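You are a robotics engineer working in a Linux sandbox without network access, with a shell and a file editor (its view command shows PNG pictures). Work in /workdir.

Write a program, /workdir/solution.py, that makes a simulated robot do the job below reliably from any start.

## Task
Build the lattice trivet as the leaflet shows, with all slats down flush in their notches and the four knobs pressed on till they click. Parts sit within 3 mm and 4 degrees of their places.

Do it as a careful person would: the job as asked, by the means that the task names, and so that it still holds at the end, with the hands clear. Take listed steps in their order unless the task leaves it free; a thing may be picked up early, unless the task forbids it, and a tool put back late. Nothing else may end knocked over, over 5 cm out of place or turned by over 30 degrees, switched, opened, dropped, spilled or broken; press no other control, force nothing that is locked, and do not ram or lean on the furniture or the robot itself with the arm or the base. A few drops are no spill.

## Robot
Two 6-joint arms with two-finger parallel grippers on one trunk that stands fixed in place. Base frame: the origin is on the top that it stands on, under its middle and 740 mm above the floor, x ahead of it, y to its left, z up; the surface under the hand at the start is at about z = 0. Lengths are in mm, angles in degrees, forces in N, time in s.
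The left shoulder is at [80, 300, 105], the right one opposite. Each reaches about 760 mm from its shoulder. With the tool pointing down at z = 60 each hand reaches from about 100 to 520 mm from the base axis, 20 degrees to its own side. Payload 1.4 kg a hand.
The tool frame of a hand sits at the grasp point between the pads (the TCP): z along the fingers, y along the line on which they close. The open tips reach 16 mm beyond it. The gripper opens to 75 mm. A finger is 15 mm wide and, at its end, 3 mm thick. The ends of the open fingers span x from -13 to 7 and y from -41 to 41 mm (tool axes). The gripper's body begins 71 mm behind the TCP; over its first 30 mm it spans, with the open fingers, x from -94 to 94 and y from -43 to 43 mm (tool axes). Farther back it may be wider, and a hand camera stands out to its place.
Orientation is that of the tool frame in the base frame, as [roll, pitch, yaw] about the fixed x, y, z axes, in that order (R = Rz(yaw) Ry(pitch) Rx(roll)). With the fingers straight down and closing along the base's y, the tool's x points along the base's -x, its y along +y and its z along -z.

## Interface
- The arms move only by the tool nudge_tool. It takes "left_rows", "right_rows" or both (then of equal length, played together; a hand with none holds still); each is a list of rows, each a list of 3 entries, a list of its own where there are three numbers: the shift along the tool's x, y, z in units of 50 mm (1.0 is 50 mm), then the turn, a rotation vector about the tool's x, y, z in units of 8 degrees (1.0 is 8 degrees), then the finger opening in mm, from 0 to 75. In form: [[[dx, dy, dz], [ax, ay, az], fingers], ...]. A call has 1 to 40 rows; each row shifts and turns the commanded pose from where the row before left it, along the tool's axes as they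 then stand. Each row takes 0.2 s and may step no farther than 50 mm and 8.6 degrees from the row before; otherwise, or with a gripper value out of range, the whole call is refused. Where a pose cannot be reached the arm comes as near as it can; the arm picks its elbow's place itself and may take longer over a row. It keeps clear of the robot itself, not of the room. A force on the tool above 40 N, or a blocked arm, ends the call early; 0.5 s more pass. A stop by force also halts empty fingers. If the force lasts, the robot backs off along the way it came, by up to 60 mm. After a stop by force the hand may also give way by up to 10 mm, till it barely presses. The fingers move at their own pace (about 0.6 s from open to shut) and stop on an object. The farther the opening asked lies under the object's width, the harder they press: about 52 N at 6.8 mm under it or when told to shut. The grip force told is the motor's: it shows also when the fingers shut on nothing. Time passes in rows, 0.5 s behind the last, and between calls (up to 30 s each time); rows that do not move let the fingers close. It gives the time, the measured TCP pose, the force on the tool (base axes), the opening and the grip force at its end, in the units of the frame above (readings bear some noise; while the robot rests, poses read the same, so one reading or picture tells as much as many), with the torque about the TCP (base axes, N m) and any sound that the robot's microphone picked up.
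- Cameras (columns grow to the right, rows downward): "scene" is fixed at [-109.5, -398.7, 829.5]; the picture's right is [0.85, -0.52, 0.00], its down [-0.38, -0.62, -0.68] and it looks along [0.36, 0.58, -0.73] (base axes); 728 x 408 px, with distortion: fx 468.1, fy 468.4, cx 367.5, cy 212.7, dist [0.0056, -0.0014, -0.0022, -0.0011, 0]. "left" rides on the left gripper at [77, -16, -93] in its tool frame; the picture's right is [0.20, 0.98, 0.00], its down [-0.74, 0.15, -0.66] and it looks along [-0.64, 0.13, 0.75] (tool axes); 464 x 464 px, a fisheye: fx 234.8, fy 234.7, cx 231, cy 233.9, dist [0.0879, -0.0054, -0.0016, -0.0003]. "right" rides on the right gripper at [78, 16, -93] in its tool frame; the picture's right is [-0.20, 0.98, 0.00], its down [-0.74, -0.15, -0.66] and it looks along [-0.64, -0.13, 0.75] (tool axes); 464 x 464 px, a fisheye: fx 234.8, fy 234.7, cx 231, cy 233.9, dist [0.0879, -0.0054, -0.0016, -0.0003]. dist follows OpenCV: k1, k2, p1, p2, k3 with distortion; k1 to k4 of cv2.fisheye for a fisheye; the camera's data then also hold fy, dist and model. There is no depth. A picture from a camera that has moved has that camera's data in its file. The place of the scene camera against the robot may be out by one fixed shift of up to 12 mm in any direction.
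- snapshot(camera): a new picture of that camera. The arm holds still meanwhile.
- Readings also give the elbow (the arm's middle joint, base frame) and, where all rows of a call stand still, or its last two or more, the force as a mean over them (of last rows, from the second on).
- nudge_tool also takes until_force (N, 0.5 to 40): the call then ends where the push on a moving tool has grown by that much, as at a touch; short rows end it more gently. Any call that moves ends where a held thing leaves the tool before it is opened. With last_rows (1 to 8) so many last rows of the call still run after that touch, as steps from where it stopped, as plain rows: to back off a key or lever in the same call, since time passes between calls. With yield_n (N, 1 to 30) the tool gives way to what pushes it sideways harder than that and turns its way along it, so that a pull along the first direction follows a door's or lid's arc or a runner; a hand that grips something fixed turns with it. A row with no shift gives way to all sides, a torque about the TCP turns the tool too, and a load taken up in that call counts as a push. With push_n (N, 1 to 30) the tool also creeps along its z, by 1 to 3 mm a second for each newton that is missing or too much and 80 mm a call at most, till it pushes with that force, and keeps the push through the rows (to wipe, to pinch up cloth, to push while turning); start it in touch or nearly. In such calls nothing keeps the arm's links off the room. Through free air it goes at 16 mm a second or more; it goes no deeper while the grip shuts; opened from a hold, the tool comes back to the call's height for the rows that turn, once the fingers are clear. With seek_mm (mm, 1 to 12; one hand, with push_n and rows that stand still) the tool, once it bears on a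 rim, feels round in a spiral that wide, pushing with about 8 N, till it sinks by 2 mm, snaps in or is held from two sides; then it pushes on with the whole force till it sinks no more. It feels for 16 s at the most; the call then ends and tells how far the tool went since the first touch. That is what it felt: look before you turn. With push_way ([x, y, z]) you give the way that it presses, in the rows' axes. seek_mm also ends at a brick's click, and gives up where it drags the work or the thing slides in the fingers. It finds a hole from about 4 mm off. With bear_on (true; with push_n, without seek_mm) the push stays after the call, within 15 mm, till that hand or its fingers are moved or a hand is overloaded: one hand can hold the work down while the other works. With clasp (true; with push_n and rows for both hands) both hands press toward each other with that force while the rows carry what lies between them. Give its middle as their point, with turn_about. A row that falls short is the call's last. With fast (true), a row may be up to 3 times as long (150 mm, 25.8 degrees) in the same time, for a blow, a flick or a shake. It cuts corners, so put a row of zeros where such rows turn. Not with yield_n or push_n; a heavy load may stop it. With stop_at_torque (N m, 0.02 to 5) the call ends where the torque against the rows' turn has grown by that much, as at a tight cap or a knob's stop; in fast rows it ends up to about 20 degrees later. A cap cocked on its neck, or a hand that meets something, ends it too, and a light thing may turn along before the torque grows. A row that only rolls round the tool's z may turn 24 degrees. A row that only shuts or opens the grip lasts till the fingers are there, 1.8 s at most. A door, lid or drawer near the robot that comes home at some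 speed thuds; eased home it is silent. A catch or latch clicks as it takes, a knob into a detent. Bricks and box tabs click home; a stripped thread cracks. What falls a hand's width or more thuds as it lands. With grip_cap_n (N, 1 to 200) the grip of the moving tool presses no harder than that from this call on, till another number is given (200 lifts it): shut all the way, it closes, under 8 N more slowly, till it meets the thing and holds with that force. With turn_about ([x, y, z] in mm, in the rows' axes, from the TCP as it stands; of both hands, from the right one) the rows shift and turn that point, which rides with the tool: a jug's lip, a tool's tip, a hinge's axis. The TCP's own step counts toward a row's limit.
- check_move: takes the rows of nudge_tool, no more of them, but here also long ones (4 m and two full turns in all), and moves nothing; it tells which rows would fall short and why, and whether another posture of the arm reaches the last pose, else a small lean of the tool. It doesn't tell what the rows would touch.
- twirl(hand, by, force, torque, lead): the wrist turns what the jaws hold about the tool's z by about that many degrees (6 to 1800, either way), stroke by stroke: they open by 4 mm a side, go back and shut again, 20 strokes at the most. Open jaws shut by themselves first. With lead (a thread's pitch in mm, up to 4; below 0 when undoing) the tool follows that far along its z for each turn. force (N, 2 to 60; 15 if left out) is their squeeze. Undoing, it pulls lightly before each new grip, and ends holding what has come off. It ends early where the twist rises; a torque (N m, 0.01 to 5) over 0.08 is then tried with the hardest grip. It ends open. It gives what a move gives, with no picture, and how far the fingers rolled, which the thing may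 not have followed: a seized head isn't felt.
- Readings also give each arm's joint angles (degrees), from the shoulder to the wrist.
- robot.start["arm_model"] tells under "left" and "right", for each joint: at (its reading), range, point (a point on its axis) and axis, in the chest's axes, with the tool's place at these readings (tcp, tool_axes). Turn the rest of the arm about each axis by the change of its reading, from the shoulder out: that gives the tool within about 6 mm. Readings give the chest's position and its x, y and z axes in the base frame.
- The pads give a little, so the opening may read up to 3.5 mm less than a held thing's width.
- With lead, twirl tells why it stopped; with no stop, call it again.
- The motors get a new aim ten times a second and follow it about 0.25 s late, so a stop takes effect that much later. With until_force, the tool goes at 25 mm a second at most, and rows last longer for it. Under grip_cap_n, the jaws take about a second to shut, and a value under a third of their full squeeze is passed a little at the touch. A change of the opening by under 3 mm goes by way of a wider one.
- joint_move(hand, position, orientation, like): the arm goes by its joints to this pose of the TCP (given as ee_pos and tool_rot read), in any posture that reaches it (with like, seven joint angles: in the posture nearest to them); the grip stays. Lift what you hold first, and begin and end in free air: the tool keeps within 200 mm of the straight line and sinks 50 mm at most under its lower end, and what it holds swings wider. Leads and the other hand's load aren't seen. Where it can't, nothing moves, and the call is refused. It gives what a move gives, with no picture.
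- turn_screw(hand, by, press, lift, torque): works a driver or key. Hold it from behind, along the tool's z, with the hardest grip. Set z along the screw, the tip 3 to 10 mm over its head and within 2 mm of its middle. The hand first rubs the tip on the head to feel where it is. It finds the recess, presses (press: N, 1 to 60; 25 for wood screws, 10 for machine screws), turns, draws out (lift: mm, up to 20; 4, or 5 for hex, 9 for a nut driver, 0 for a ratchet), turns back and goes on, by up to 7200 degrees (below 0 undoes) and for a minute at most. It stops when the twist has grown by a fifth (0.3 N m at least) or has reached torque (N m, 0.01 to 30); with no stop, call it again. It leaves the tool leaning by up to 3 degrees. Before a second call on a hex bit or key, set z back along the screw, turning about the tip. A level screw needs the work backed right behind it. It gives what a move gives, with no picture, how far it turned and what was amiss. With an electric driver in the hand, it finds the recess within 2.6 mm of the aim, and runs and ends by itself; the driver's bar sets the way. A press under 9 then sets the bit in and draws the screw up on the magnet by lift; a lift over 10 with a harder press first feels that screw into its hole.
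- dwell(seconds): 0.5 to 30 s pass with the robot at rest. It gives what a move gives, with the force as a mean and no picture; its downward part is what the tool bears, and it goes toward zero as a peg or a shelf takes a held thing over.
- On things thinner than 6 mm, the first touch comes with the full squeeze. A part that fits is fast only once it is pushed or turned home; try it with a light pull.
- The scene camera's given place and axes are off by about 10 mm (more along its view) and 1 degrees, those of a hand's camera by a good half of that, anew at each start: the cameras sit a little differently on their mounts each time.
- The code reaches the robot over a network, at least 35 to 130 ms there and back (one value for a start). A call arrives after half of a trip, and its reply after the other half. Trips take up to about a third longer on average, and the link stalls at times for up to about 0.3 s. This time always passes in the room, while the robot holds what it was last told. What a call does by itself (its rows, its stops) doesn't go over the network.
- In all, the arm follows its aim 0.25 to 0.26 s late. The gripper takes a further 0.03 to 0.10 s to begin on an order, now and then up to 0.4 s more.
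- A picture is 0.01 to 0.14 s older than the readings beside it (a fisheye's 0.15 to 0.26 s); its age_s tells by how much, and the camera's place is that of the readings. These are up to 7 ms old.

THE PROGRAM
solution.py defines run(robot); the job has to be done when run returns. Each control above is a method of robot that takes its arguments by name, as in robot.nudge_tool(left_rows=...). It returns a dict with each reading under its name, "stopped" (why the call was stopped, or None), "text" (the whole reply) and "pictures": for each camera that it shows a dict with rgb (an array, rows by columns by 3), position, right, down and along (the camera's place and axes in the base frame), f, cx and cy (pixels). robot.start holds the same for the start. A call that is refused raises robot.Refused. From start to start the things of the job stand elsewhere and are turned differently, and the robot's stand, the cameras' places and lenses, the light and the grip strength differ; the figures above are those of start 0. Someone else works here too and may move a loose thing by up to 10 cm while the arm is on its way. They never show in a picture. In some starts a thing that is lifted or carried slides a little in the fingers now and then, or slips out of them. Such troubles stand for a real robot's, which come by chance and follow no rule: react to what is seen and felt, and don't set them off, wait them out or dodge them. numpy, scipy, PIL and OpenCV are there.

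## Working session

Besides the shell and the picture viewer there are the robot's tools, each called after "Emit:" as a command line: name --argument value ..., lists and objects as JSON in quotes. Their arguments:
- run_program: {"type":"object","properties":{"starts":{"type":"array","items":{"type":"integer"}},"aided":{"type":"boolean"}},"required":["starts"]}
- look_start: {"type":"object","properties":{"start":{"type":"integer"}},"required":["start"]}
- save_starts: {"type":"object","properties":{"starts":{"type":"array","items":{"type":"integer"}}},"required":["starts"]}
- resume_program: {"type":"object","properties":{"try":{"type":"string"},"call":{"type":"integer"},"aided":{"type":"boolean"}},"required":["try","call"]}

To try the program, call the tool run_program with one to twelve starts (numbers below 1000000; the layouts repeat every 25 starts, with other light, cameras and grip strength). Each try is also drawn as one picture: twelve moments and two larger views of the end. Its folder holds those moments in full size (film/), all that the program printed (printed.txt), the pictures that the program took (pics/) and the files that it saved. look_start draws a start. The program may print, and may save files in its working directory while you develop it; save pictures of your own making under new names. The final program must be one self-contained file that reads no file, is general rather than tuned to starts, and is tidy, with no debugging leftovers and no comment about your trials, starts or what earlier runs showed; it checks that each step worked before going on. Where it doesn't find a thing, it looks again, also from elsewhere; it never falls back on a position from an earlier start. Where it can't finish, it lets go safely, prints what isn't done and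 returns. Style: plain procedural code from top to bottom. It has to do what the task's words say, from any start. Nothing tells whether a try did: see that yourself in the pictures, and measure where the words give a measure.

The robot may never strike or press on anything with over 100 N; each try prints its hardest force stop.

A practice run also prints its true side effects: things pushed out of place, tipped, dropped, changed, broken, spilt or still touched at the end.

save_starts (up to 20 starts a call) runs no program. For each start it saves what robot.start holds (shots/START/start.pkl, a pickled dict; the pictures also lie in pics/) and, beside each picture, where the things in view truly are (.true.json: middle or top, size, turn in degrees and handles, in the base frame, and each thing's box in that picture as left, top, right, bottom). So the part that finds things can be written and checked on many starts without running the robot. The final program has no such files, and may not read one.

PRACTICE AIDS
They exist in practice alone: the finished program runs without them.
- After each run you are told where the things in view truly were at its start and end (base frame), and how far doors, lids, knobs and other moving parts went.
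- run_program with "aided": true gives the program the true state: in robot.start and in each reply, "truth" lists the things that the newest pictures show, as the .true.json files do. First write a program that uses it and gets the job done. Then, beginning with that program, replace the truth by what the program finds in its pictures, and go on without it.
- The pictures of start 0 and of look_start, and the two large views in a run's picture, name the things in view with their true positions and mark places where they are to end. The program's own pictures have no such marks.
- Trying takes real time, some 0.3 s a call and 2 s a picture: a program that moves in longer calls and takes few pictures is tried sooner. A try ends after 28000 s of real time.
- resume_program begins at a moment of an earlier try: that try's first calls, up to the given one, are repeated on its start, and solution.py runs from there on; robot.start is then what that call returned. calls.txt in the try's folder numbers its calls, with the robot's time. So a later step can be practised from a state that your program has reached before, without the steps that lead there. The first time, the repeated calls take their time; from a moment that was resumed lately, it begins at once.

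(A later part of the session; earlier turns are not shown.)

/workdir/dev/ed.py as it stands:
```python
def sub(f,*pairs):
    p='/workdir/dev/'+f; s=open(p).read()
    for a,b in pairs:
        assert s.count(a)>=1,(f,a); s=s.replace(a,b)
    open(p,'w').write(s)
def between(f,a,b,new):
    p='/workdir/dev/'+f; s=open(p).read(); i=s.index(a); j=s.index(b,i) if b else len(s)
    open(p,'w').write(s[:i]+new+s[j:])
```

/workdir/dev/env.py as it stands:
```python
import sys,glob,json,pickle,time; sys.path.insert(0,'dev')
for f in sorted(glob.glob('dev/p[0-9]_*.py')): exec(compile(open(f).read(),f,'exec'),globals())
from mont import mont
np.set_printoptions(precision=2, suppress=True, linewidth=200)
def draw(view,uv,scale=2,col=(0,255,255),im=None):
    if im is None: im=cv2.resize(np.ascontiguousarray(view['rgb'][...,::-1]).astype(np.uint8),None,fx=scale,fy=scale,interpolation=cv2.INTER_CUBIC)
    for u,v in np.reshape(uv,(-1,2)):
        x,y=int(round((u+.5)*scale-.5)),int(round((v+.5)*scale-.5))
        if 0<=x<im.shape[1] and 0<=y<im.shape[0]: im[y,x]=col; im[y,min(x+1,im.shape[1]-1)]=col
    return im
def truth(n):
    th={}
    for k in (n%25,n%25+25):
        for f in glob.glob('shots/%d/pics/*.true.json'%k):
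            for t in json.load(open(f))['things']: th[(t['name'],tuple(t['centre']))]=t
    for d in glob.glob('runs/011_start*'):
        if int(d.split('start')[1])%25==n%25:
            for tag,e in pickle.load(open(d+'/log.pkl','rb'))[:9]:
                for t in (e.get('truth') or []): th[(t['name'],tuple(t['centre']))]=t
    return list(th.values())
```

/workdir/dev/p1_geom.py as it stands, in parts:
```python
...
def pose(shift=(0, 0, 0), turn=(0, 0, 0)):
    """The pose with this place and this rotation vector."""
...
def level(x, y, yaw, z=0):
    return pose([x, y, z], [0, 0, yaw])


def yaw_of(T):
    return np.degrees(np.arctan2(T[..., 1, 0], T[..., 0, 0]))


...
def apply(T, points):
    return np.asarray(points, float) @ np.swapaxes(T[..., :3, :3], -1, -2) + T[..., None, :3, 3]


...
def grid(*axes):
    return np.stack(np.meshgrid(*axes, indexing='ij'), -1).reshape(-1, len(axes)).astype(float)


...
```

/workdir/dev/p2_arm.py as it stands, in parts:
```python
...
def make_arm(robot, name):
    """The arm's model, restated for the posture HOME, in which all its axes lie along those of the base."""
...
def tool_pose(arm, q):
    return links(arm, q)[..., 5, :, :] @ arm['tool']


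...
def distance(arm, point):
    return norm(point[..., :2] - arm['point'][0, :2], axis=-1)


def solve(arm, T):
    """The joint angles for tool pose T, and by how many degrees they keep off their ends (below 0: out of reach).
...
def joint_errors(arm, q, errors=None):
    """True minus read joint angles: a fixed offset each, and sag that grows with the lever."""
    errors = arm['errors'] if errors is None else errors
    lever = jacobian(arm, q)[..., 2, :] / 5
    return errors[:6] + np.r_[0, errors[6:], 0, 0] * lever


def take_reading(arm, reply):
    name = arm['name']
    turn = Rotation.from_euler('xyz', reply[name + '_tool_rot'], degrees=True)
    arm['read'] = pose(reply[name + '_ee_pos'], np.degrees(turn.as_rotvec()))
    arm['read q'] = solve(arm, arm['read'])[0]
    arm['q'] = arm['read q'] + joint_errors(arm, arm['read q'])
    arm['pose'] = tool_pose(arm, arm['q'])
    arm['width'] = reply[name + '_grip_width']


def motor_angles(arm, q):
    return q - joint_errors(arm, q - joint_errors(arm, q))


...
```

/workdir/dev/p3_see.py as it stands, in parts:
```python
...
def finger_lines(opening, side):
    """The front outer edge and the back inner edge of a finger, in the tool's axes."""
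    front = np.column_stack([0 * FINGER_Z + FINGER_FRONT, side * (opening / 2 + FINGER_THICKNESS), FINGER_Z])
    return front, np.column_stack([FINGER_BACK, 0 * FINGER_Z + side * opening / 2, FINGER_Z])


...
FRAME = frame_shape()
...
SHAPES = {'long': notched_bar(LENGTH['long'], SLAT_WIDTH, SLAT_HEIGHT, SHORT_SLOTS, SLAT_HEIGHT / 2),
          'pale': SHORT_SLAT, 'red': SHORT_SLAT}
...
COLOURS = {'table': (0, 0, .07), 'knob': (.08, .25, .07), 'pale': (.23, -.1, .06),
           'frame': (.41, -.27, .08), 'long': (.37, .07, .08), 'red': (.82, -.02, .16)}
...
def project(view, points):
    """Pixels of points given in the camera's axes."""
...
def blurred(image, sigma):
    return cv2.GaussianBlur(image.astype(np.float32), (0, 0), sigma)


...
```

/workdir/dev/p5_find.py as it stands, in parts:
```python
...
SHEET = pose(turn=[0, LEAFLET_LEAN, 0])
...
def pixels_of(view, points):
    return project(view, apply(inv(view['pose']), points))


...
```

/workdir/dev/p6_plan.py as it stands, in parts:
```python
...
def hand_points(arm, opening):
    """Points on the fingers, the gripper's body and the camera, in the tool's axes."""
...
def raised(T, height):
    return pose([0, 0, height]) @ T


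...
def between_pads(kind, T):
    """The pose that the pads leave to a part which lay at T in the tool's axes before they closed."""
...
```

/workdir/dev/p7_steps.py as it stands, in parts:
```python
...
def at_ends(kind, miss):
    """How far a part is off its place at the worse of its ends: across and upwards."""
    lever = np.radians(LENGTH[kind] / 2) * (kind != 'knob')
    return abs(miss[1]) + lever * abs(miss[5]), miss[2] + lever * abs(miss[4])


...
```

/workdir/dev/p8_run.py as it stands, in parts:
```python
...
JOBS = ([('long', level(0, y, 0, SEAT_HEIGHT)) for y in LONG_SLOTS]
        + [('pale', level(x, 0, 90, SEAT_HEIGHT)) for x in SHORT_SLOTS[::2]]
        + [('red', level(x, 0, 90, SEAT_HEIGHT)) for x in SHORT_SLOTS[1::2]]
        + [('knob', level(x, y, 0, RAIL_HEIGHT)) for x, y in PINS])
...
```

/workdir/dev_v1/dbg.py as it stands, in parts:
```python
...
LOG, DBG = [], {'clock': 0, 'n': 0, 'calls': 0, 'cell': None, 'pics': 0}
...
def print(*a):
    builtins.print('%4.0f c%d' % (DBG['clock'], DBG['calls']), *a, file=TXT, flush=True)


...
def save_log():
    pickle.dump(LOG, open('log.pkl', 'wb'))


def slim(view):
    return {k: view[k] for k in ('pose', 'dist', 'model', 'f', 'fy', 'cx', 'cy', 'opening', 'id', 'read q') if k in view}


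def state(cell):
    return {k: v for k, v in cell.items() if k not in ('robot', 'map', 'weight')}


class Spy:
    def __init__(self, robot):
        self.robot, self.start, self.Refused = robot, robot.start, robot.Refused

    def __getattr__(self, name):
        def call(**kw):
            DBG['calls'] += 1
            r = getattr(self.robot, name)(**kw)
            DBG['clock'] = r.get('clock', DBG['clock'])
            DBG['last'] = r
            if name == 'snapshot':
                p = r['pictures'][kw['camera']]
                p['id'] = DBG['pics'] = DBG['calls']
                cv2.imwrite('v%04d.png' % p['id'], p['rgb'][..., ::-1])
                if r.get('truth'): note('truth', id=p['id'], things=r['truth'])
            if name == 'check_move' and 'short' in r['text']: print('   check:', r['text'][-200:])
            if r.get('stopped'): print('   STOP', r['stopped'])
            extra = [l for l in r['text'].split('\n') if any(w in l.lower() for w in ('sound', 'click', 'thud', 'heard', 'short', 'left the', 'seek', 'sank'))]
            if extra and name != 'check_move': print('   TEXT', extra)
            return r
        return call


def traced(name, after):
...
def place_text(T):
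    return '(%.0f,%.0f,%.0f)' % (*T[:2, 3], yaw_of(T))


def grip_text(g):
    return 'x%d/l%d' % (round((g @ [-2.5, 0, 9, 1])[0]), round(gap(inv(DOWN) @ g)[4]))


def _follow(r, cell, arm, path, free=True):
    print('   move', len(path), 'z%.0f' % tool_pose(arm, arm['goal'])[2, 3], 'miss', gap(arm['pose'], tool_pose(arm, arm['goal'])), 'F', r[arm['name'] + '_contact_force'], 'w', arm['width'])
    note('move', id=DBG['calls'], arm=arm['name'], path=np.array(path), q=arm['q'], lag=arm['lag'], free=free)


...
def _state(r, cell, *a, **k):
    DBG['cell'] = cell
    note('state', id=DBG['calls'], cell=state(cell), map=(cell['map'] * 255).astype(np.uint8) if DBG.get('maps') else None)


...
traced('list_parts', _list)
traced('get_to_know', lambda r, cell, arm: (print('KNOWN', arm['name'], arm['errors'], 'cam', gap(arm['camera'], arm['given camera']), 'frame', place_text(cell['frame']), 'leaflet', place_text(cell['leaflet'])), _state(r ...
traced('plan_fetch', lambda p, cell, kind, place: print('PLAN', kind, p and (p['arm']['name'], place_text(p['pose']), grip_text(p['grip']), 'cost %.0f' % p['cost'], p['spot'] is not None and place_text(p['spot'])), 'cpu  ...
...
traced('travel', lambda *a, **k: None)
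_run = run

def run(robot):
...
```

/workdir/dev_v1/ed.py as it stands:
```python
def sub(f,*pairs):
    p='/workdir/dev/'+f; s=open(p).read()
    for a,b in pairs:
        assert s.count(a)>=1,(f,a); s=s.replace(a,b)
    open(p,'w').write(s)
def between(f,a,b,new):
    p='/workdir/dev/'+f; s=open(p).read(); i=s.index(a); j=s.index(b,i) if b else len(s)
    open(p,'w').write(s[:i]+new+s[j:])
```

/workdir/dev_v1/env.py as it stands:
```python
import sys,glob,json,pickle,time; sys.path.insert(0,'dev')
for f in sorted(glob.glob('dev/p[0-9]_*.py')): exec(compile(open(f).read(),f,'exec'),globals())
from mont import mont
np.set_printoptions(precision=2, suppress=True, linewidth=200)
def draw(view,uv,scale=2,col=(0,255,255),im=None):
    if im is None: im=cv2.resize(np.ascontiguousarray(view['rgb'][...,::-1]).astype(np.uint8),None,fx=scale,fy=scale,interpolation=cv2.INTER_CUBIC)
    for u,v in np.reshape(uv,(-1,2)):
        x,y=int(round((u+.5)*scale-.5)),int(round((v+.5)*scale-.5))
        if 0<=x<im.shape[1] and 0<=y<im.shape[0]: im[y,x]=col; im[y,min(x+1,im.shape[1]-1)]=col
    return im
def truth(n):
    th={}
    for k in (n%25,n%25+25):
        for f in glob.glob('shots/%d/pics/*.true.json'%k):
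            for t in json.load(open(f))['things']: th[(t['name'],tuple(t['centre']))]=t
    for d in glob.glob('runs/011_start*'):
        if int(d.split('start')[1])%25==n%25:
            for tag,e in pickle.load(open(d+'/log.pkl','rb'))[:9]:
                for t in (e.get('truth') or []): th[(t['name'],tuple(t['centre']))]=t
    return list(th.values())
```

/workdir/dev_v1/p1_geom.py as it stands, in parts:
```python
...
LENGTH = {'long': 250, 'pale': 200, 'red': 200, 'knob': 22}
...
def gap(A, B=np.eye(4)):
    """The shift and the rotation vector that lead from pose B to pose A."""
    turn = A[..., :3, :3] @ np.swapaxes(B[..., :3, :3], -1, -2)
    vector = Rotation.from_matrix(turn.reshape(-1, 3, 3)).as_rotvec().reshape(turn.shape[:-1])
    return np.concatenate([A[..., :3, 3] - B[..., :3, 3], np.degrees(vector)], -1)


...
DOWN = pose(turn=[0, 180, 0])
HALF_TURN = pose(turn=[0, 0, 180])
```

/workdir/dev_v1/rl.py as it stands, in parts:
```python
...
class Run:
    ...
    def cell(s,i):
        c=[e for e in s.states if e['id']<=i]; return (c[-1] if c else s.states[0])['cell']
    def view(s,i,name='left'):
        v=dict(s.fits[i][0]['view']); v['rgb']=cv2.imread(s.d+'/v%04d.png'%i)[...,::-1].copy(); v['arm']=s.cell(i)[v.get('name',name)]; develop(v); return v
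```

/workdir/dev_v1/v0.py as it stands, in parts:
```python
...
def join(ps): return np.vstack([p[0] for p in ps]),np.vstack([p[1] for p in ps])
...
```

```bash
cd /workdir; cat > dev/fake.py <<'E'
# offline stand-in: python3 dev/fake.py LAYOUT [seed] [faults: m(ove) s(lide) d(rop) f(rame)]
import sys,os,pickle,glob,time,json
n=int(sys.argv[1]); seed=int(sys.argv[2]) if len(sys.argv)>2 else 0; faults=sys.argv[3] if len(sys.argv)>3 else ''
src=''.join(open(f).read()+'\n' for f in sorted(glob.glob('/workdir/dev/p[0-9]_*.py')))+open('/workdir/dev/dbg.py').read()
for x in sys.argv[4:]: src+=open('/workdir/dev/'+x).read()
d='/tmp/fake/%d_%d%s'%(n,seed,faults); os.system('rm -rf '+d); os.makedirs(d); os.chdir(d); open('s.py','w').write(src)
exec(compile(src,d+'/s.py','exec'),globals())
rg=np.random.default_rng(seed*100+n)
LAY=pickle.load(open('/workdir/dev/lay.pkl','rb'))[n]
G=np.array([-.15,-.44]); BR={'table':140,'knob':200,'pale':175,'frame':85,'long':48,'red':45}
RGB={k:BR[k]*np.exp([G[0]+c[0],0,G[1]+c[1]]) for k,c in COLOURS.items()}
LIGHT=np.array([.35,.2,.9])
class Robot:
    class Refused(Exception): pass
    def __init__(s):
        s.start=pickle.load(open('/workdir/shots/%d/start.pkl'%n,'rb')); s.clock=0; s.pics=0
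        s.arms={k:make_arm(s,k) for k in('left','right')}
        for k,a in s.arms.items():
            a['errors']=rg.normal(0,[.3,.4,.4,.6,1.8,1.8,.2,.3,.3]); a['camera']=a['given camera']@pose(rg.normal([0,0,9],2.5),rg.normal(0,.3,3)); a['held']=None; a['sound']=''
            p=s.start['pictures'][k]; v,u=np.indices((464,464)); x,y=(u-p['cx'])/p['f'],(v-p['cy'])/p['fy']; r=np.hypot(x,y)+1e-9
            th=np.linspace(0,1.7,400); th=np.interp(r,th*np.polyval([*p['dist'][3::-1],1],th**2),th)
            a['rays']=np.stack([np.sin(th)*x/r,np.sin(th)*y/r,np.cos(th)],-1).astype(np.float32); a['tp']=s.true(a,a['read q'])
        s.frame=LAY['frame']; s.parts=[dict(kind=p['kind'],pose=p['pose'].copy(),inside=False) for p in LAY['parts']]; s.todo={f:rg.integers(0,13) for f in faults}; s.picks=0
    def true(s,a,q): return tool_pose(a,q+joint_errors(a,q))
    def reply(s,stopped=None):
        r={'stopped':stopped,'clock':s.clock,'text':'ok'}
        for k,a in s.arms.items():
            T=tool_pose(a,a['read q']); r['text']+=a['sound']; a['sound']=''
            r.update({k+'_ee_pos':list(T[:3,3].round(1)),k+'_tool_rot':list(Rotation.from_matrix(T[:3,:3]).as_euler('xyz',degrees=True).round(1)),k+'_grip_width':a['width'],k+'_contact_force':[0,0,round(a.get('F',0),1)]})
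        return r
    def check_move(s,**k): return {'text':'fine'}
    def joint_move(s,hand,position,orientation,like):
        s.arms[hand]['aim']=pose(position,np.degrees(Rotation.from_euler('xyz',orientation,degrees=True).as_rotvec())); s.clock+=.9; return s.reply()
    def place_of(s,p,T):
        best=None
        for kind,pl in JOBS:
            if kind!=p['kind']: continue
            for h in (np.eye(4),HALF_TURN):
                t=s.frame@pl@h; m=gap(inv(t)@T)
                if kind=='knob': m[3:]=0
                if best is None or norm(m[:2])+abs(m[5])<norm(best[1][:2])+abs(best[1][5]): best=t,m
        return best
    def support(s,p,T):
        t,m=s.place_of(p,T); k=p['kind']; rim=8 if k=='knob' else 20
        loc=apply(inv(s.frame)@T,grid(np.linspace(-.5,.5,21)*LENGTH[k],[0],[0]))
        if not((abs(loc[:,0])<128)&(abs(loc[:,1])<103)).any(): p['inside']=False; return T,max(0,-T[2,3])
        if m[2]>rim: p['inside']=False; return T,0
        if not p['inside']:
            p['inside']=(norm(m[:2])<1.3) if k=='knob' else (at_ends(k,m)[0]<1.5 and abs(m[0])<10)
            if not p['inside']: return T,rim-m[2]
        floor=0
        if k in('pale','red'):
            off=max([abs(s.place_of(o,o['pose'])[1][0]) for o in s.parts if o['kind']=='long' and o['inside']]+[0])
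            if (abs(m[0])>1.7 and p.get('z',20)>9) or off>1.5: floor=10
        p['z']=max(m[2],floor)
        if k=='knob': return pose([*(t[:2,3]-T[:2,3]),0])@T,max(0,-m[2])
        return t@pose([m[0] if k=='long' or p['z']>9 else np.clip(m[0],-.5,.5),np.clip(m[1],-.3,.3),m[2]],[m[3],m[4],np.clip(m[5],-.05,.05)]),max(0,floor-m[2])
    def row(s,a,row):
        if norm(row[0])>1.001 or norm(row[1])>8.6/8: raise s.Refused('row too long %s'%row)
        a['aim']=a['aim']@pose(np.array(row[0])*50,np.array(row[1])*8); cmd,sp=solve(a,a['aim'])
        if sp<-3: print('FAKE out of reach',sp)
        q=a.get('free',a['read q']); band=np.array([.55,.7,.7,.8,.9,.8]); e=cmd-q; moving=abs(e)>band+.12
        a['free']=q=np.where(moving,cmd-np.sign(e)*(band+rg.normal(0,.09,6)),q); T=s.true(a,q); a['F']=0; p=a['held']
        if p:
            P,up=s.support(p,T@a['rel']); p['pose']=raised(P,up); T=p['pose']@inv(a['rel']); a['F']=up*1.1; q=motor_angles(a,solve(a,T)[0])
            if p['kind']=='knob' and p['inside'] and a['F']>14 and not p.get('click') and s.place_of(p,p['pose'])[1][2]<1: p['click']=True; a['sound']=' a click'
        a['read q']=q; a['tp']=T; s.clock+=.2
        if p and p['pose'][2,3]>35 and rg.random()<.08:
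            if s.todo.get('s',99)<s.picks: del s.todo['s']; a['rel']=pose([rg.normal(0,3),0,rg.normal(2,2)],[0,rg.normal(0,3)*(p['kind']!='knob'),0])@a['rel']; print('FAKE slide')
            if s.todo.get('d',99)<s.picks: del s.todo['d']; print('FAKE drop'); s.drop(a); a['width']=0; return 'the held thing left the tool'
        if not p and row[2]>0:
            near=min(s.parts,key=lambda o:norm(o['pose'][:3,3]-T[:3,3]))
            if s.todo.get('m',99)<=s.picks and T[2,3]<100 and norm(near['pose'][:3,3]-T[:3,3])<110 and not near['inside']:
                for _ in range(200):
                    P=pose([*rg.uniform(-70,70,2),0])@near['pose']; sp=lambda k,P:apply(P,grid(np.linspace(-.5,.5,21)*LENGTH[k],[0],[0]))
                    if all(norm(sp(near['kind'],P)[:,None]-sp(o['kind'],o['pose']),axis=2).min()>25 for o in s.parts if o is not near) and s.support(dict(near),P)[1]==0 and apply(inv(LAY['leaflet']),sp(near['kind'],P))[:,0].max()<-15 and distance(s.arms['left'],sp(near['kind'],P)).min()>120: near['pose']=P; print('FAKE moved',near['kind']); del s.todo['m']; break
        if p and s.todo.get('f',99)<s.picks and 150<norm(T[:2,3]-s.frame[:2,3])<220:
            M=pose([*rg.uniform(-35,5,2),0]); s.frame=M@s.frame; del s.todo['f']; print('FAKE frame moved',M[:2,3])
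            for o in s.parts:
                if o['inside']: o['pose']=M@o['pose']
        if p and row[2]>a['width']+1: s.drop(a)
        if not a['held']:
            for o in s.parts:
                w=22 if o['kind']=='knob' else 12; pad=apply(inv(o['pose'])@T,[[0,0,10]])[0]
                if row[2]<w<a['width'] and abs(pad[0])<LENGTH[o['kind']]/2-3 and 0<pad[2]<24 and abs(pad[1])<(a['width']-w)/2:
                    a['held']=o; a['rel']=between_pads(o['kind'],inv(T)@o['pose']); a['width']=w-.7; s.picks+=1; print('FAKE gripped at',pad); break
            else: a['width']=row[2]
        pts=apply(T,hand_points(a,a['width']))
        if pts[:,2].min()<-2: print('FAKE hand in table',pts[:,2].min())
        if a['F']>40: return 'force'
    def drop(s,a):
        p=a['held']; a['held']=None; t,m=s.place_of(p,p['pose'])
        if p['inside'] and m[2]<19:
            P,up=s.support(p,t@pose([m[0],m[1],0])); p['pose']=raised(P,up)
        else:
            P=level(*p['pose'][:2,3],yaw_of(p['pose'])); print('FAKE released at height',p['pose'][2,3]); p['pose']=raised(P,28*(s.support(dict(p),P)[1]>0)); p['inside']=False
    def nudge_tool(s,left_rows=None,right_rows=None):
        a=s.arms['left' if left_rows else 'right']; s.clock+=.6; assert len(left_rows or right_rows)<=40; json.dumps(left_rows or right_rows)
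        for row in left_rows or right_rows:
            why=s.row(a,row)
            if why: a['aim']=tool_pose(a,a['read q']); return s.reply(why)
        return s.reply()
    def snapshot(s,camera):
        a=s.arms[camera]; pic=dict(s.start['pictures'][camera]); C=a['tp']@a['camera']; view=dict(pic,pose=C); s.pics+=1
        D=a['rays']@C[:3,:3].T.astype(np.float32); eye=C[:3,3]; depth=np.where(D[...,2]<-.01,-eye[2]/np.minimum(D[...,2],-.01),1e5); im=np.where((depth<1100)[...,None],RGB['table'],[70,70,80]).astype(np.float32); isheld=np.zeros(depth.shape,bool)
        def window(T,lo,hi):
            px=pixels_of(view,apply(T,grid(*[np.linspace(lo[i],hi[i],2+int((hi[i]-lo[i])/25)) for i in range(3)]))); u0,v0=np.clip(px.min(0)-3,0,464).astype(int); u1,v1=np.clip(px.max(0)+4,0,464).astype(int); return np.s_[v0:v1,u0:u1]
        def put(w,t,hit,N,col,held):
            hit=hit&(t<depth[w])&(t>0); depth[w][hit]=t[hit]; im[w][hit]=col*(.55+.45*np.clip(N[hit]@LIGHT,-.3,1))[:,None]; isheld[w][hit]=held
        def boxes(T,bs,col,held=False):
            e=apply(inv(T),[eye])[0].astype(np.float32)
            for lo,hi in np.float32(bs):
                w=window(T,lo,hi); d=D[w]@T[:3,:3].astype(np.float32)+1e-9
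                if d.size==0: continue
                A,B=(lo-e)/d,(hi-e)/d; en=np.minimum(A,B); ex=np.maximum(A,B); t=np.maximum(np.maximum(en[...,0],en[...,1]),en[...,2])
                put(w,t,t<np.minimum(np.minimum(ex[...,0],ex[...,1]),ex[...,2]),(-np.sign(d)*(en==t[...,None]))@T[:3,:3].T,col,held)
        boxes(s.frame,FRAME['boxes'],RGB['frame']); boxes(LAY['leaflet']@SHEET,[[[0,-210,0],[2,210,297]]],RGB['knob']*1.2)
        for p in s.parts:
            if p['kind']!='knob': boxes(p['pose'],SHAPES[p['kind']]['boxes'],RGB[p['kind']],p is a['held']); continue
            w=window(p['pose'],[-11,-11,0],[11,11,22]); c=apply(p['pose'],[[0,0,11]])[0]-eye; b=D[w]@c; disc=b*b-c@c+121; t=b-np.sqrt(disc.clip(0))
            put(w,t,disc>0,(D[w]*t[...,None]-c)/11*.5+[0,0,.5],RGB['knob'],p is a['held'])
        im2=im.copy()
        for side in(-1,1):
            c=np.vstack([*finger_lines(a['width'],side),[[7,side*a['width']/2,16]]]); m=np.zeros((464*4,464*4),np.uint8)
            cv2.fillPoly(m,[cv2.convexHull(np.round((project(view,apply(inv(a['camera']),c))+.5)*4-.5).astype(np.int32))],255); m=cv2.resize(m,(464,464),interpolation=cv2.INTER_AREA)[...,None]/255; im2=im2*(1-m)+m*25
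        im2[isheld]=im[isheld]; pic['rgb']=np.clip(blurred(im2,.7)+rg.normal(0,1.5,im.shape),0,255).astype(np.uint8); s.clock+=.15
        return {'pictures':{camera:pic},'text':'','stopped':None}
R=Robot(); t=time.time(); run(R)
ok=[p['inside'] and norm(R.place_of(p,p['pose'])[1][:3])<2 for p in R.parts]
builtins.print('layout',n,faults,'done %d/13'%sum(ok),'clock %.0f pics %d cpu %.0f'%(R.clock,R.pics,time.time()-t),'|',os.popen("grep -h 'FAKE [hosdmf]\\|part: \\|Error' log.txt | cut -c1-90 | head -8 | tr '\\n' ';'").read())
E
python3 - <<'E'
exec(open('/workdir/dev/ed.py').read())
between('dbg.py','def slim','class Spy','''def slim(view):
    return {k: view[k] for k in ('pose', 'dist', 'model', 'f', 'fy', 'cx', 'cy', 'opening', 'id', 'read q') if k in view}


def state(cell):
    return {k: ({a: b for a, b in v.items() if a != 'robot'} if k in ('left', 'right') else v) for k, v in cell.items() if k not in ('map', 'weight')}


''')
sub('dbg.py',("def _follow(r, cell, arm,","def _follow(r, arm,"),
("            if r.get('stopped')","            keys = set(r) - DBG.setdefault('keys', set(self.start))\n            if keys: print('   KEYS', {k: str(r[k])[:80] for k in keys}); DBG['keys'] |= keys\n            if r.get('stopped')"),
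("'seek', 'sank'","'seek', 'sank', 'slip', 'microphone'"))
between('dbg.py',"traced('get_to_know'",'_run = run','''traced('survey', lambda r, cell, arm: (print('KNOWN', arm['name'], arm['errors'], 'cam', gap(arm['camera'], arm['given camera']), 'frame', place_text(cell['frame']), 'leaflet', place_text(cell['leaflet']), 'cpu %.1f' % DBG['cpu']), _state(r, cell)))
traced('plan_fetch', lambda p, cell, kind, place: print('PLAN', kind, p['arm']['name'], place_text(p['pose']), grip_text(p['grip']), 'cost %.0f' % p['cost'], p['final'], 'cpu %.1f' % DBG['cpu']))
traced('take', lambda r, cell, plan, view: (print('TAKEN', plan['part']['kind'], plan['arm']['width'], gap(plan['arm']['load']['pose'], inv(plan['grip']))), _state(r, cell)))
traced('colour_share', lambda r, view, kind, T: print('      colour', kind, '%.2f seen %.2f' % r))
traced('see_both', lambda r, cell, place: (print('  MISS', r[1], 'frame', place_text(cell['frame']), 'load', gap(inv(cell['left']['load']['pose']), DOWN)), _state(r, cell)))
traced('see_placed', lambda r, cell, view, kind, place: (print('PLACED', kind, r and r[1]), _state(r, cell)))
traced('height_over', lambda r, arm, target: print('  HEIGHT %.1f' % r))
traced('put_down', lambda r, cell, arm, place: print('PUT', place_text(r['pose'])))
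traced('build', lambda r, cell, kind, place: (print('BUILT' if r else 'FAILED', kind), _state(r, cell), save_log()))
traced('travel', lambda *a, **k: None)
''')
E
python3 dev/fake.py 0; tail -n 20 /tmp/fake/0_0/log.txt | cut -c1-200
```

```text
layout 0  done 0/13 clock 404 pics 87 cpu 30 |   47 c31 long part: the left camera does not show its fingers;  84 c55 long part: the left camera does not show its fingers; 125 c82 long part: the left camera does not show its fingers; 165 c109 long part: the left camera does not show its fingers; 202 c133 long part: the left camera does not show its fingers; 242 c160 long part: the left camera does not show its fingers; 282 c187 long part: the left camera does not show its fingers; 319 c211 long part: the left camera does not show its fingers;
 359 c237    move 8 z150 miss [-0.83 -0.2   0.6  -0.09 -0.05 -0.  ] F [0, 0, 0] w 75.0
 359 c238       fit v214 n166 hits 82 share 0.49 [ 0.94 -0.24 -1.28 -0.62  0.18  0.28]
 359 c238 survey TROUBLE the left camera does not show its fingers
 359 c238 long part: the left camera does not show its fingers
 366 c240    move 28 z150 miss [-0.51  0.03 -0.7  -0.1  -0.02  0.3 ] F [0, 0, 0] w 75.0
 370 c243    move 9 z150 miss [-0.48  0.39 -0.7  -0.09  0.03  0.3 ] F [0, 0, 0] w 75.0
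 375 c246    move 19 z150 miss [ 0.08 -0.17  0.3  -0.09  0.05  0.  ] F [0, 0, 0] w 75.0
 380 c249    move 15 z150 miss [-0.12  0.51 -0.    0.   -0.    0.1 ] F [0, 0, 0] w 75.0
 383 c252    move 9 z150 miss [ 0.23  0.21  0.    0.   -0.    0.  ] F [0, 0, 0] w 75.0
 386 c255    move 9 z150 miss [ 0.19 -0.22 -0.   -0.   -0.   -0.  ] F [0, 0, 0] w 75.0
 391 c258    move 15 z150 miss [ 0.63  0.2   0.1  -0.06 -0.08  0.2 ] F [0, 0, 0] w 75.0
 396 c261    move 18 z150 miss [-0.63 -0.57 -0.8   0.07  0.07 -0.2 ] F [0, 0, 0] w 75.0
 399 c264    move 8 z150 miss [ 0.02  0.11 -0.8   0.09  0.03 -0.  ] F [0, 0, 0] w 75.0
 399 c265       fit v241 n166 hits 84 share 0.51 [ 0.91 -0.25 -1.39 -0.6   0.15  0.28]
 399 c265 survey TROUBLE the left camera does not show its fingers
 399 c265 long part: the left camera does not show its fingers
 399 c265 FAILED long
 404 c267    move 17 z375 miss [ 0.55 -0.6   0.5  -0.   -0.1  -0.2 ] F [0, 0, 0] w 75.0
 404 c267 Not done: 4 long, 3 pale, 2 red, 4 knob
 404 c267 END cpu 32
```

```bash
cd /workdir; python3 - <<'E'
exec(open('/workdir/dev/ed.py').read())
sub('fake.py',("""            c=np.vstack([*finger_lines(a['width'],side),[[7,side*a['width']/2,16]]]); m=np.zeros((464*4,464*4),np.uint8)
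            cv2.fillPoly(m,[cv2.convexHull(np.round((project(view,apply(inv(a['camera']),c))+.5)*4-.5).astype(np.int32))],255); m=""","""            f,b=finger_lines(a['width'],side); m=np.zeros((464*4,464*4),np.uint8)
            for i in range(5):
                c=np.vstack([f[i:i+2],b[i:i+2],f[i:i+2]*[1,0,1]+[0,side*a['width']/2,0]])
                cv2.fillPoly(m,[cv2.convexHull(np.round((project(view,apply(inv(a['camera']),c))+.5)*4-.5).astype(np.int32))],255)
            m="""))
E
python3 dev/fake.py 0; grep -v "fit v\|colour\|move \|parts" /tmp/fake/0_0/log.txt | cut -c1-200 | head -60; cat dev/t21.py | head -30; ls runs/011*
```

```text
layout 0  done 4/13 clock 899 pics 205 cpu 184 |  260 c156 pale part: the pale slat does not go into its notches; 323 c200 pale part: the pale slat does not go into its notches; 384 c242 pale part: the pale slat does not go into its notches; 448 c286 pale part: the pale slat does not go into its notches; 526 c339 pale part: the pale slat does not go into its notches; 589 c381 pale part: the pale slat does not go into its notches; 661 c434 pale part: the pale slat does not go into its notches; 738 c485 pale part: the pale slat does not go into its notches;
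  47 c31 KNOWN left [-0.03 -0.21 -0.03 -0.08 -0.95  0.72  0.13 -0.31  0.13] cam [-5.32 -2.07  7.5   0.18 -0.7  -0.22] frame (246,233,85) leaflet (454,102,10) cpu 15.2
  47 c31 PLAN long left (175,542,75) x-19/l0 cost 2 True cpu 0.0
  54 c34 PLAN long left (175,542,75) x-19/l0 cost 0 True cpu 0.0
  59 c38 FAKE gripped at [22.89  0.68 11.14]
  63 c39 TAKEN long 11.3 [-1.27  0.   -0.73 -0.   -0.29 -0.  ]
  71 c43   MISS [ 2.46 -0.77 42.29 -0.09 -0.77  0.29] frame (246,234,85) load [-22.75   0.05  20.84  -0.19   0.53  -0.4 ]
  74 c45   MISS [ 0.45  0.17 24.91  0.05 -0.37  0.09] frame (246,233,85) load [-22.73   0.06  20.76  -0.19   0.61  -0.39]
  77 c46   HEIGHT 11.3
  79 c48   MISS [ 0.03 -0.38  0.25 -0.37 -0.25  0.03] frame (246,233,85) load [-22.7    0.07  20.69  -0.21   0.63  -0.4 ]
  83 c51 PLACED long [ 0.03  0.33 -0.02 -0.   -0.06 -0.02]
  83 c51 BUILT long
  83 c51 PLAN long left (110,502,90) x-19/l0 cost 2 True cpu 0.0
  91 c54 PLAN long left (110,502,90) x-19/l0 cost 0 True cpu 0.0
  96 c58 FAKE gripped at [21.87 -1.5  11.47]
 100 c59 TAKEN long 11.3 [-0.27 -0.   -0.05  0.   -0.05 -0.  ]
 109 c63   MISS [-0.23  1.99 41.92 -0.16  0.19 -0.  ] frame (246,233,85) load [-21.79  -0.05  21.     0.3   -0.04  -0.15]
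 112 c65   MISS [ 1.01 -0.2  24.89  0.04 -0.1  -0.01] frame (246,234,85) load [-21.79  -0.04  21.01   0.29  -0.08  -0.15]
 114 c66   HEIGHT 11.6
 117 c68   MISS [ 0.67 -0.02  0.04 -0.11  0.01 -0.  ] frame (246,234,85) load [-21.76  -0.03  20.99   0.24  -0.15  -0.17]
 120 c70   MISS [-0.25  0.52  0.69  0.07  0.07  0.02] frame (246,234,85) load [-21.78  -0.01  20.99   0.27  -0.27  -0.13]
 124 c73 PLACED long [ 0.26 -0.46  0.12  0.2  -0.08 -0.05]
 124 c73 BUILT long
 124 c73 PLAN long left (258,545,100) x-19/l0 cost 3 True cpu 0.0
 132 c76 PLAN long left (258,550,100) x-19/l0 cost 1 True cpu 0.0
 137 c80 FAKE gripped at [22.   -0.12 11.99]
 141 c81 TAKEN long 11.3 [-0.24 -0.    0.09 -0.   -0.05  0.  ]
 150 c85   MISS [ 0.26  0.71 43.26  0.25 -0.27  0.37] frame (246,234,85) load [-21.85   0.05  21.42   0.05   0.09   0.05]
 153 c87   MISS [ 0.03 -1.04 24.38 -0.21 -0.16  0.13] frame (246,234,85) load [-21.84   0.06  21.37   0.05   0.18   0.06]
 156 c89   MISS [ 0.02 -0.19 24.75 -0.13  0.05 -0.1 ] frame (246,234,85) load [-21.86   0.04  21.42   0.06   0.15   0.05]
 158 c90   HEIGHT 12.5
 161 c92   MISS [ 0.47  0.12  0.17  0.13 -0.16 -0.07] frame (246,234,85) load [-21.86   0.05  21.46   0.07   0.24   0.09]
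 164 c95 PLACED long [-0.53 -0.11 -0.06  0.04 -0.05 -0.02]
 164 c95 BUILT long
 164 c95 PLAN long left (312,512,90) x-19/l0 cost 3 True cpu 0.0
 172 c98 PLAN long left (312,510,90) x-19/l0 cost 1 True cpu 0.0
 178 c102 FAKE gripped at [20.41  0.   12.41]
 182 c103 TAKEN long 11.3 [ 1.24  0.    0.9  -0.    0.31 -0.  ]
 190 c107   MISS [-1.07  0.92 42.14  0.6   0.32  0.16] frame (246,234,85) load [-20.42  -0.03  22.26  -0.    -0.34  -0.26]
 193 c109   MISS [ 0.29  0.7  25.32  0.05 -0.15  0.18] frame (246,234,85) load [-20.42  -0.04  22.24   0.01  -0.35  -0.27]
 196 c111   MISS [ 0.14  0.96 25.27  0.24  0.01  0.05] frame (246,233,85) load [-20.41  -0.03  22.24   0.    -0.32  -0.26]
 199 c113   MISS [-1.02 -0.33 25.   -0.05  0.15  0.12] frame (246,233,85) load [-20.4   -0.04  22.24   0.01  -0.32  -0.27]
 201 c114   HEIGHT 11.8
 204 c116   MISS [-1.35 -0.33 -0.58 -0.13  0.28  0.08] frame (246,234,85) load [-20.41  -0.02  22.22  -0.02  -0.34  -0.25]
 207 c118   MISS [-0.39  0.28  0.79  0.06  0.16 -0.01] frame (246,234,85) load [-20.44  -0.04  22.3   -0.01  -0.33  -0.26]
 211 c121 PLACED long [ 0.52 -0.1  -0.13 -0.04 -0.07  0.  ]
 211 c121 BUILT long
 211 c121 PLAN pale left (275,10,0) x-35/l0 cost 3 True cpu 0.0
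 216 c124 PLAN pale left (272,12,0) x-35/l0 cost 1 True cpu 0.0
 221 c128 FAKE gripped at [-54.71  -0.76  17.02]
 225 c129 TAKEN pale 11.3 [-0.43  0.   -0.07 -0.   -0.03 -0.  ]
 229 c133   MISS [-3.62 -0.98 43.1  -0.1  -2.68 -0.54] frame (246,233,85) load [-33.51   0.03  26.83   0.1    2.63   0.53]
 232 c135   MISS [-0.79 -0.19 25.08  0.27 -0.07 -0.22] frame (246,233,85) load [-34.04   0.22  26.14  -0.03   3.02   0.61]
 235 c136   HEIGHT 22.8
 235 c137   MISS [-0.38  0.41 23.15  0.29 -0.11 -0.  ] frame (246,233,85) load [-33.55   0.24  25.8    0.     3.15   0.64]
 237 c139   MISS [-0.44  0.05 29.33  0.11 -0.09 -0.03] frame (246,233,85) load [-33.09   0.24  25.73   0.06   2.98   0.65]
 240 c141   MISS [-0.37  0.15 24.42  0.12  0.14 -0.17] frame (246,233,85) load [-33.1    0.24  25.75   0.06   2.79   0.61]
 242 c142   HEIGHT 22.9
 242 c143   MISS [-0.54  0.35 23.02  0.07 -0.09 -0.22] frame (246,233,85) load [-33.23   0.22  25.8    0.05   2.95   0.63]
 245 c145   MISS [-0.54  0.18 29.17  0.03 -0.17 -0.24] frame (246,233,85) load [-33.08   0.24  25.78   0.05   2.98   0.65]
 248 c147   MISS [-0.17 -0.14 25.44 -0.1  -0.03  0.08] frame (246,233,85) load [-32.74   0.27  25.61   0.04   2.97   0.63]
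exec(open('dev/env.py').read())
import os
def prep(n):
    LOG=pickle.load(open('runs/011_start%d/log.pkl'%n,'rb')); s=LOG[0][1]['s']
    cell={'frame':None,'parts':[],'built':[],'duds':[],'left':make_arm(s,'left'),'right':make_arm(s,'right')}; clear_map(cell); A=cell['left']
    cell['leaflet']=find_leaflet([make_view(p,cell.get(k)) for k,p in s['pictures'].items()])[0]; V=[]
    for t,e in LOG[1:8]:
        A['read q']=e['q']; A['width']=e['width']; V.append(make_view(e['pic'],A))
    A['camera'],sh=camera_on_hand(A,V)
    for v in V: develop(v); add_to_map(cell,v,False)
    t=time.process_time(); cell['frame'],cnt=calibrate(A,V,find_frame(cell),20); print(n,cnt,A['errors'],'cpu %.1f'%(time.process_time()-t)); cell['leaflet']=find_leaflet(V)[0]
    return cell,V
if not os.path.exists('dev/cal2.pkl'): pickle.dump({n:prep(n) for n in(0,13,21,22,110,224,305,420)},open('dev/cal2.pkl','wb'))
D=pickle.load(open('dev/cal2.pkl','rb'))
for LOWZ,HIGHZ in[(19,20),(10,10),(6,14),(4,16),(2,18)]:
    E={k:[] for k in('long slat','short slat','corner knob')}; false=0; miss=0
    for n,(cell,V) in D.items():
        clear_map(cell)
        for v in V: add_to_map(cell,v,False)
        list_parts(cell); th=truth(n); F=[level(*t['centre'][:2],t['yaw']) for t in th if t['name']=='trivet frame'][0]
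        W=level(*(cell['frame'][:2,3]-F[:2,3]),0); used=0
        for t in th:
            if t['name'] in E:
                T=W@level(*t['centre'][:2],t['yaw']); P=[p for p in cell['parts'] if {'long':'l','pale':'s','red':'s','knob':'c'}[p['kind']]==t['name'][0]]
                g=[(inv(T)@p['pose'])[:2,3] for p in P]; k=np.argmin([norm(x*[.3 if t['name'][0]!='c' else 1,1]) for x in g])
                if norm(g[k]*[.3,1])<22: E[t['name']].append([*abs(g[k]),P[k]['match']]); used+=1
                else: miss+=1
        false+=len(cell['parts'])-used
    print(LOWZ,HIGHZ,'false',false,'miss',miss,*[(np.percentile(np.array(e)[:,:2],[50,90],axis=0).T.ravel().round(1),np.percentile(np.array(e)[:,2],[0,10,50]).round(2)) for e in E.values()])
runs/011_start0:
calls.txt
film
film.png
log.pkl
pics
printed.txt
solution.py

runs/011_start110:
calls.txt
film
film.png
log.pkl
pics
printed.txt
solution.py

runs/011_start13:
calls.txt
film
film.png
log.pkl
pics
printed.txt
solution.py

runs/011_start21:
calls.txt
film
film.png
log.pkl
pics
printed.txt
solution.py

runs/011_start22:
calls.txt
film
film.png
log.pkl
pics
printed.txt
solution.py

runs/011_start224:
calls.txt
film
film.png
log.pkl
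pics
printed.txt
solution.py

runs/011_start305:
calls.txt
film
film.png
log.pkl
pics
printed.txt
solution.py

runs/011_start420:
calls.txt
film
film.png
log.pkl
pics
printed.txt
solution.py
```

```bash
cd /workdir; grep -A22 "211 c121 PLAN" /tmp/fake/0_0/log.txt | cut -c1-200; cat dev/show.py dev/rl.py; grep -c . /tmp/fake/0_0/log.txt
```

```text
 211 c121 PLAN pale left (275,10,0) x-35/l0 cost 3 True cpu 0.0
 216 c123    move 18 z77 miss [-0.53  0.09  0.21 -0.06  0.21 -0.04] F [0, 0, 0] w 28.0
 216 c124    parts p(258,-28,175)1.02 p(272,12,0)1.01 p(240,-78,178)0.95 r(275,68,5)1.04 r(275,-140,178)0.83 k(358,482,0)1.28 k(348,430,0)1.28 k(435,430,0)1.27 k(435,532,0)1.24 cpu 0.5
 216 c124 PLAN pale left (272,12,0) x-35/l0 cost 1 True cpu 0.0
 216 c124       fit v124 n372 hits 301 share 0.88 [ 1.5   0.23 -0.54 -0.26  0.01 -0.13]
 216 c124       colour pale 0.92 seen 1.00
 218 c125    move 4 z52 miss [-0.05 -0.03  0.64 -0.12 -0.01 -0.06] F [0, 0, 0] w 28.0
 218 c126       fit v126 n357 hits 259 share 0.74 [ 0.06  0.27  0.02  0.16  0.09 -0.06]
 218 c126       colour pale 0.89 seen 1.00
 221 c127    move 7 z27 miss [-0.42 -0.71 -0.04 -0.15  0.03 -0.  ] F [0, 0, 0] w 28.0
 221 c128 FAKE gripped at [-54.71  -0.76  17.02]
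 225 c129    move 7 z77 miss [ 0.05 -1.43  0.95 -0.24 -0.06 -0.  ] F [0, 0, 0.0] w 11.3
 225 c129 TAKEN pale 11.3 [-0.43  0.   -0.07 -0.   -0.03 -0.  ]
 228 c131    move 8 z77 miss [-0.25 -0.42 -0.12 -0.18  0.15 -0.03] F [0, 0, 0.0] w 11.3
 229 c133       fit v133 n372 hits 74 share 0.54 [-2.06 -0.15  0.6  -0.06 -0.08 -0.04]
 229 c133       fit v133 n372 hits 95 share 0.68 [-0.16 -0.39  1.67 -0.11 -0.6  -0.53]
 229 c133       fit v133 n2402 hits 1264 share 0.75 [-0.12  0.03  0.09  0.21  0.2  -0.02]
 229 c133       fit v133 n2402 hits 1266 share 0.76 [-0.12  1.53  2.08  0.21  0.19 -0.02]
 229 c133   MISS [-3.62 -0.98 43.1  -0.1  -2.68 -0.54] frame (246,233,85) load [-33.51   0.03  26.83   0.1    2.63   0.53]
 232 c134    move 7 z60 miss [-1.44  0.13 -0.2   0.14  0.37 -0.14] F [0, 0, 0.0] w 11.3
 232 c135       fit v135 n372 hits 92 share 0.67 [ 0.7  -0.57  0.93  0.02 -0.39 -0.61]
 232 c135       fit v135 n372 hits 81 share 0.59 [ 0.39 -0.43  0.29  0.03 -1.2  -0.39]
 232 c135       fit v135 n2366 hits 1121 share 0.76 [-0.03  0.16  0.46  0.27  0.22 -0.01]
# show.py RUN id id ... : overlays of the fits
exec(open('dev/env.py').read())
d=sys.argv[1]; LOG=pickle.load(open('runs/%s/log.pkl'%d,'rb')); ims=[]
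sc=2 if len(sys.argv)<=6 else 1
for i in map(int,sys.argv[2:]):
    rgb=cv2.imread('runs/%s/v%04d.png'%(d,i))[...,::-1]; im=draw({'rgb':rgb},[],sc); k=0
    for tag,e in LOG:
        if tag=='fit' and e['view']['id']==i:
            im=draw(None,project(e['view'],apply(e['T'],e['pts'].astype(float)))[::2 if sc==1 else 1],sc,[(0,255,255),(255,255,0),(255,0,255),(0,255,0),(0,0,255)][k%5],im); k+=1
    ims.append(im)
mont(ims,2 if sc==2 else 4,'dev/a.png',1,sys.argv[2:])
# load a run's views
exec(open('dev/env.py').read())
class Run:
    def __init__(s,d):
        s.d='runs/'+d; s.LOG=pickle.load(open(s.d+'/log.pkl','rb'))
        s.states=[e for t,e in s.LOG if t=='state']; s.fits={}
        for t,e in s.LOG:
            if t=='fit': s.fits.setdefault(e['view']['id'],[]).append(e)
    def cell(s,i):
        c=[e for e in s.states if e['id']<=i]; return (c[-1] if c else s.states[0])['cell']
    def view(s,i,name='left'):
        v=dict(s.fits[i][0]['view']); v['rgb']=cv2.imread(s.d+'/v%04d.png'%i)[...,::-1].copy(); v['arm']=s.cell(i)[v.get('name',name)]; develop(v); return v
1256
```

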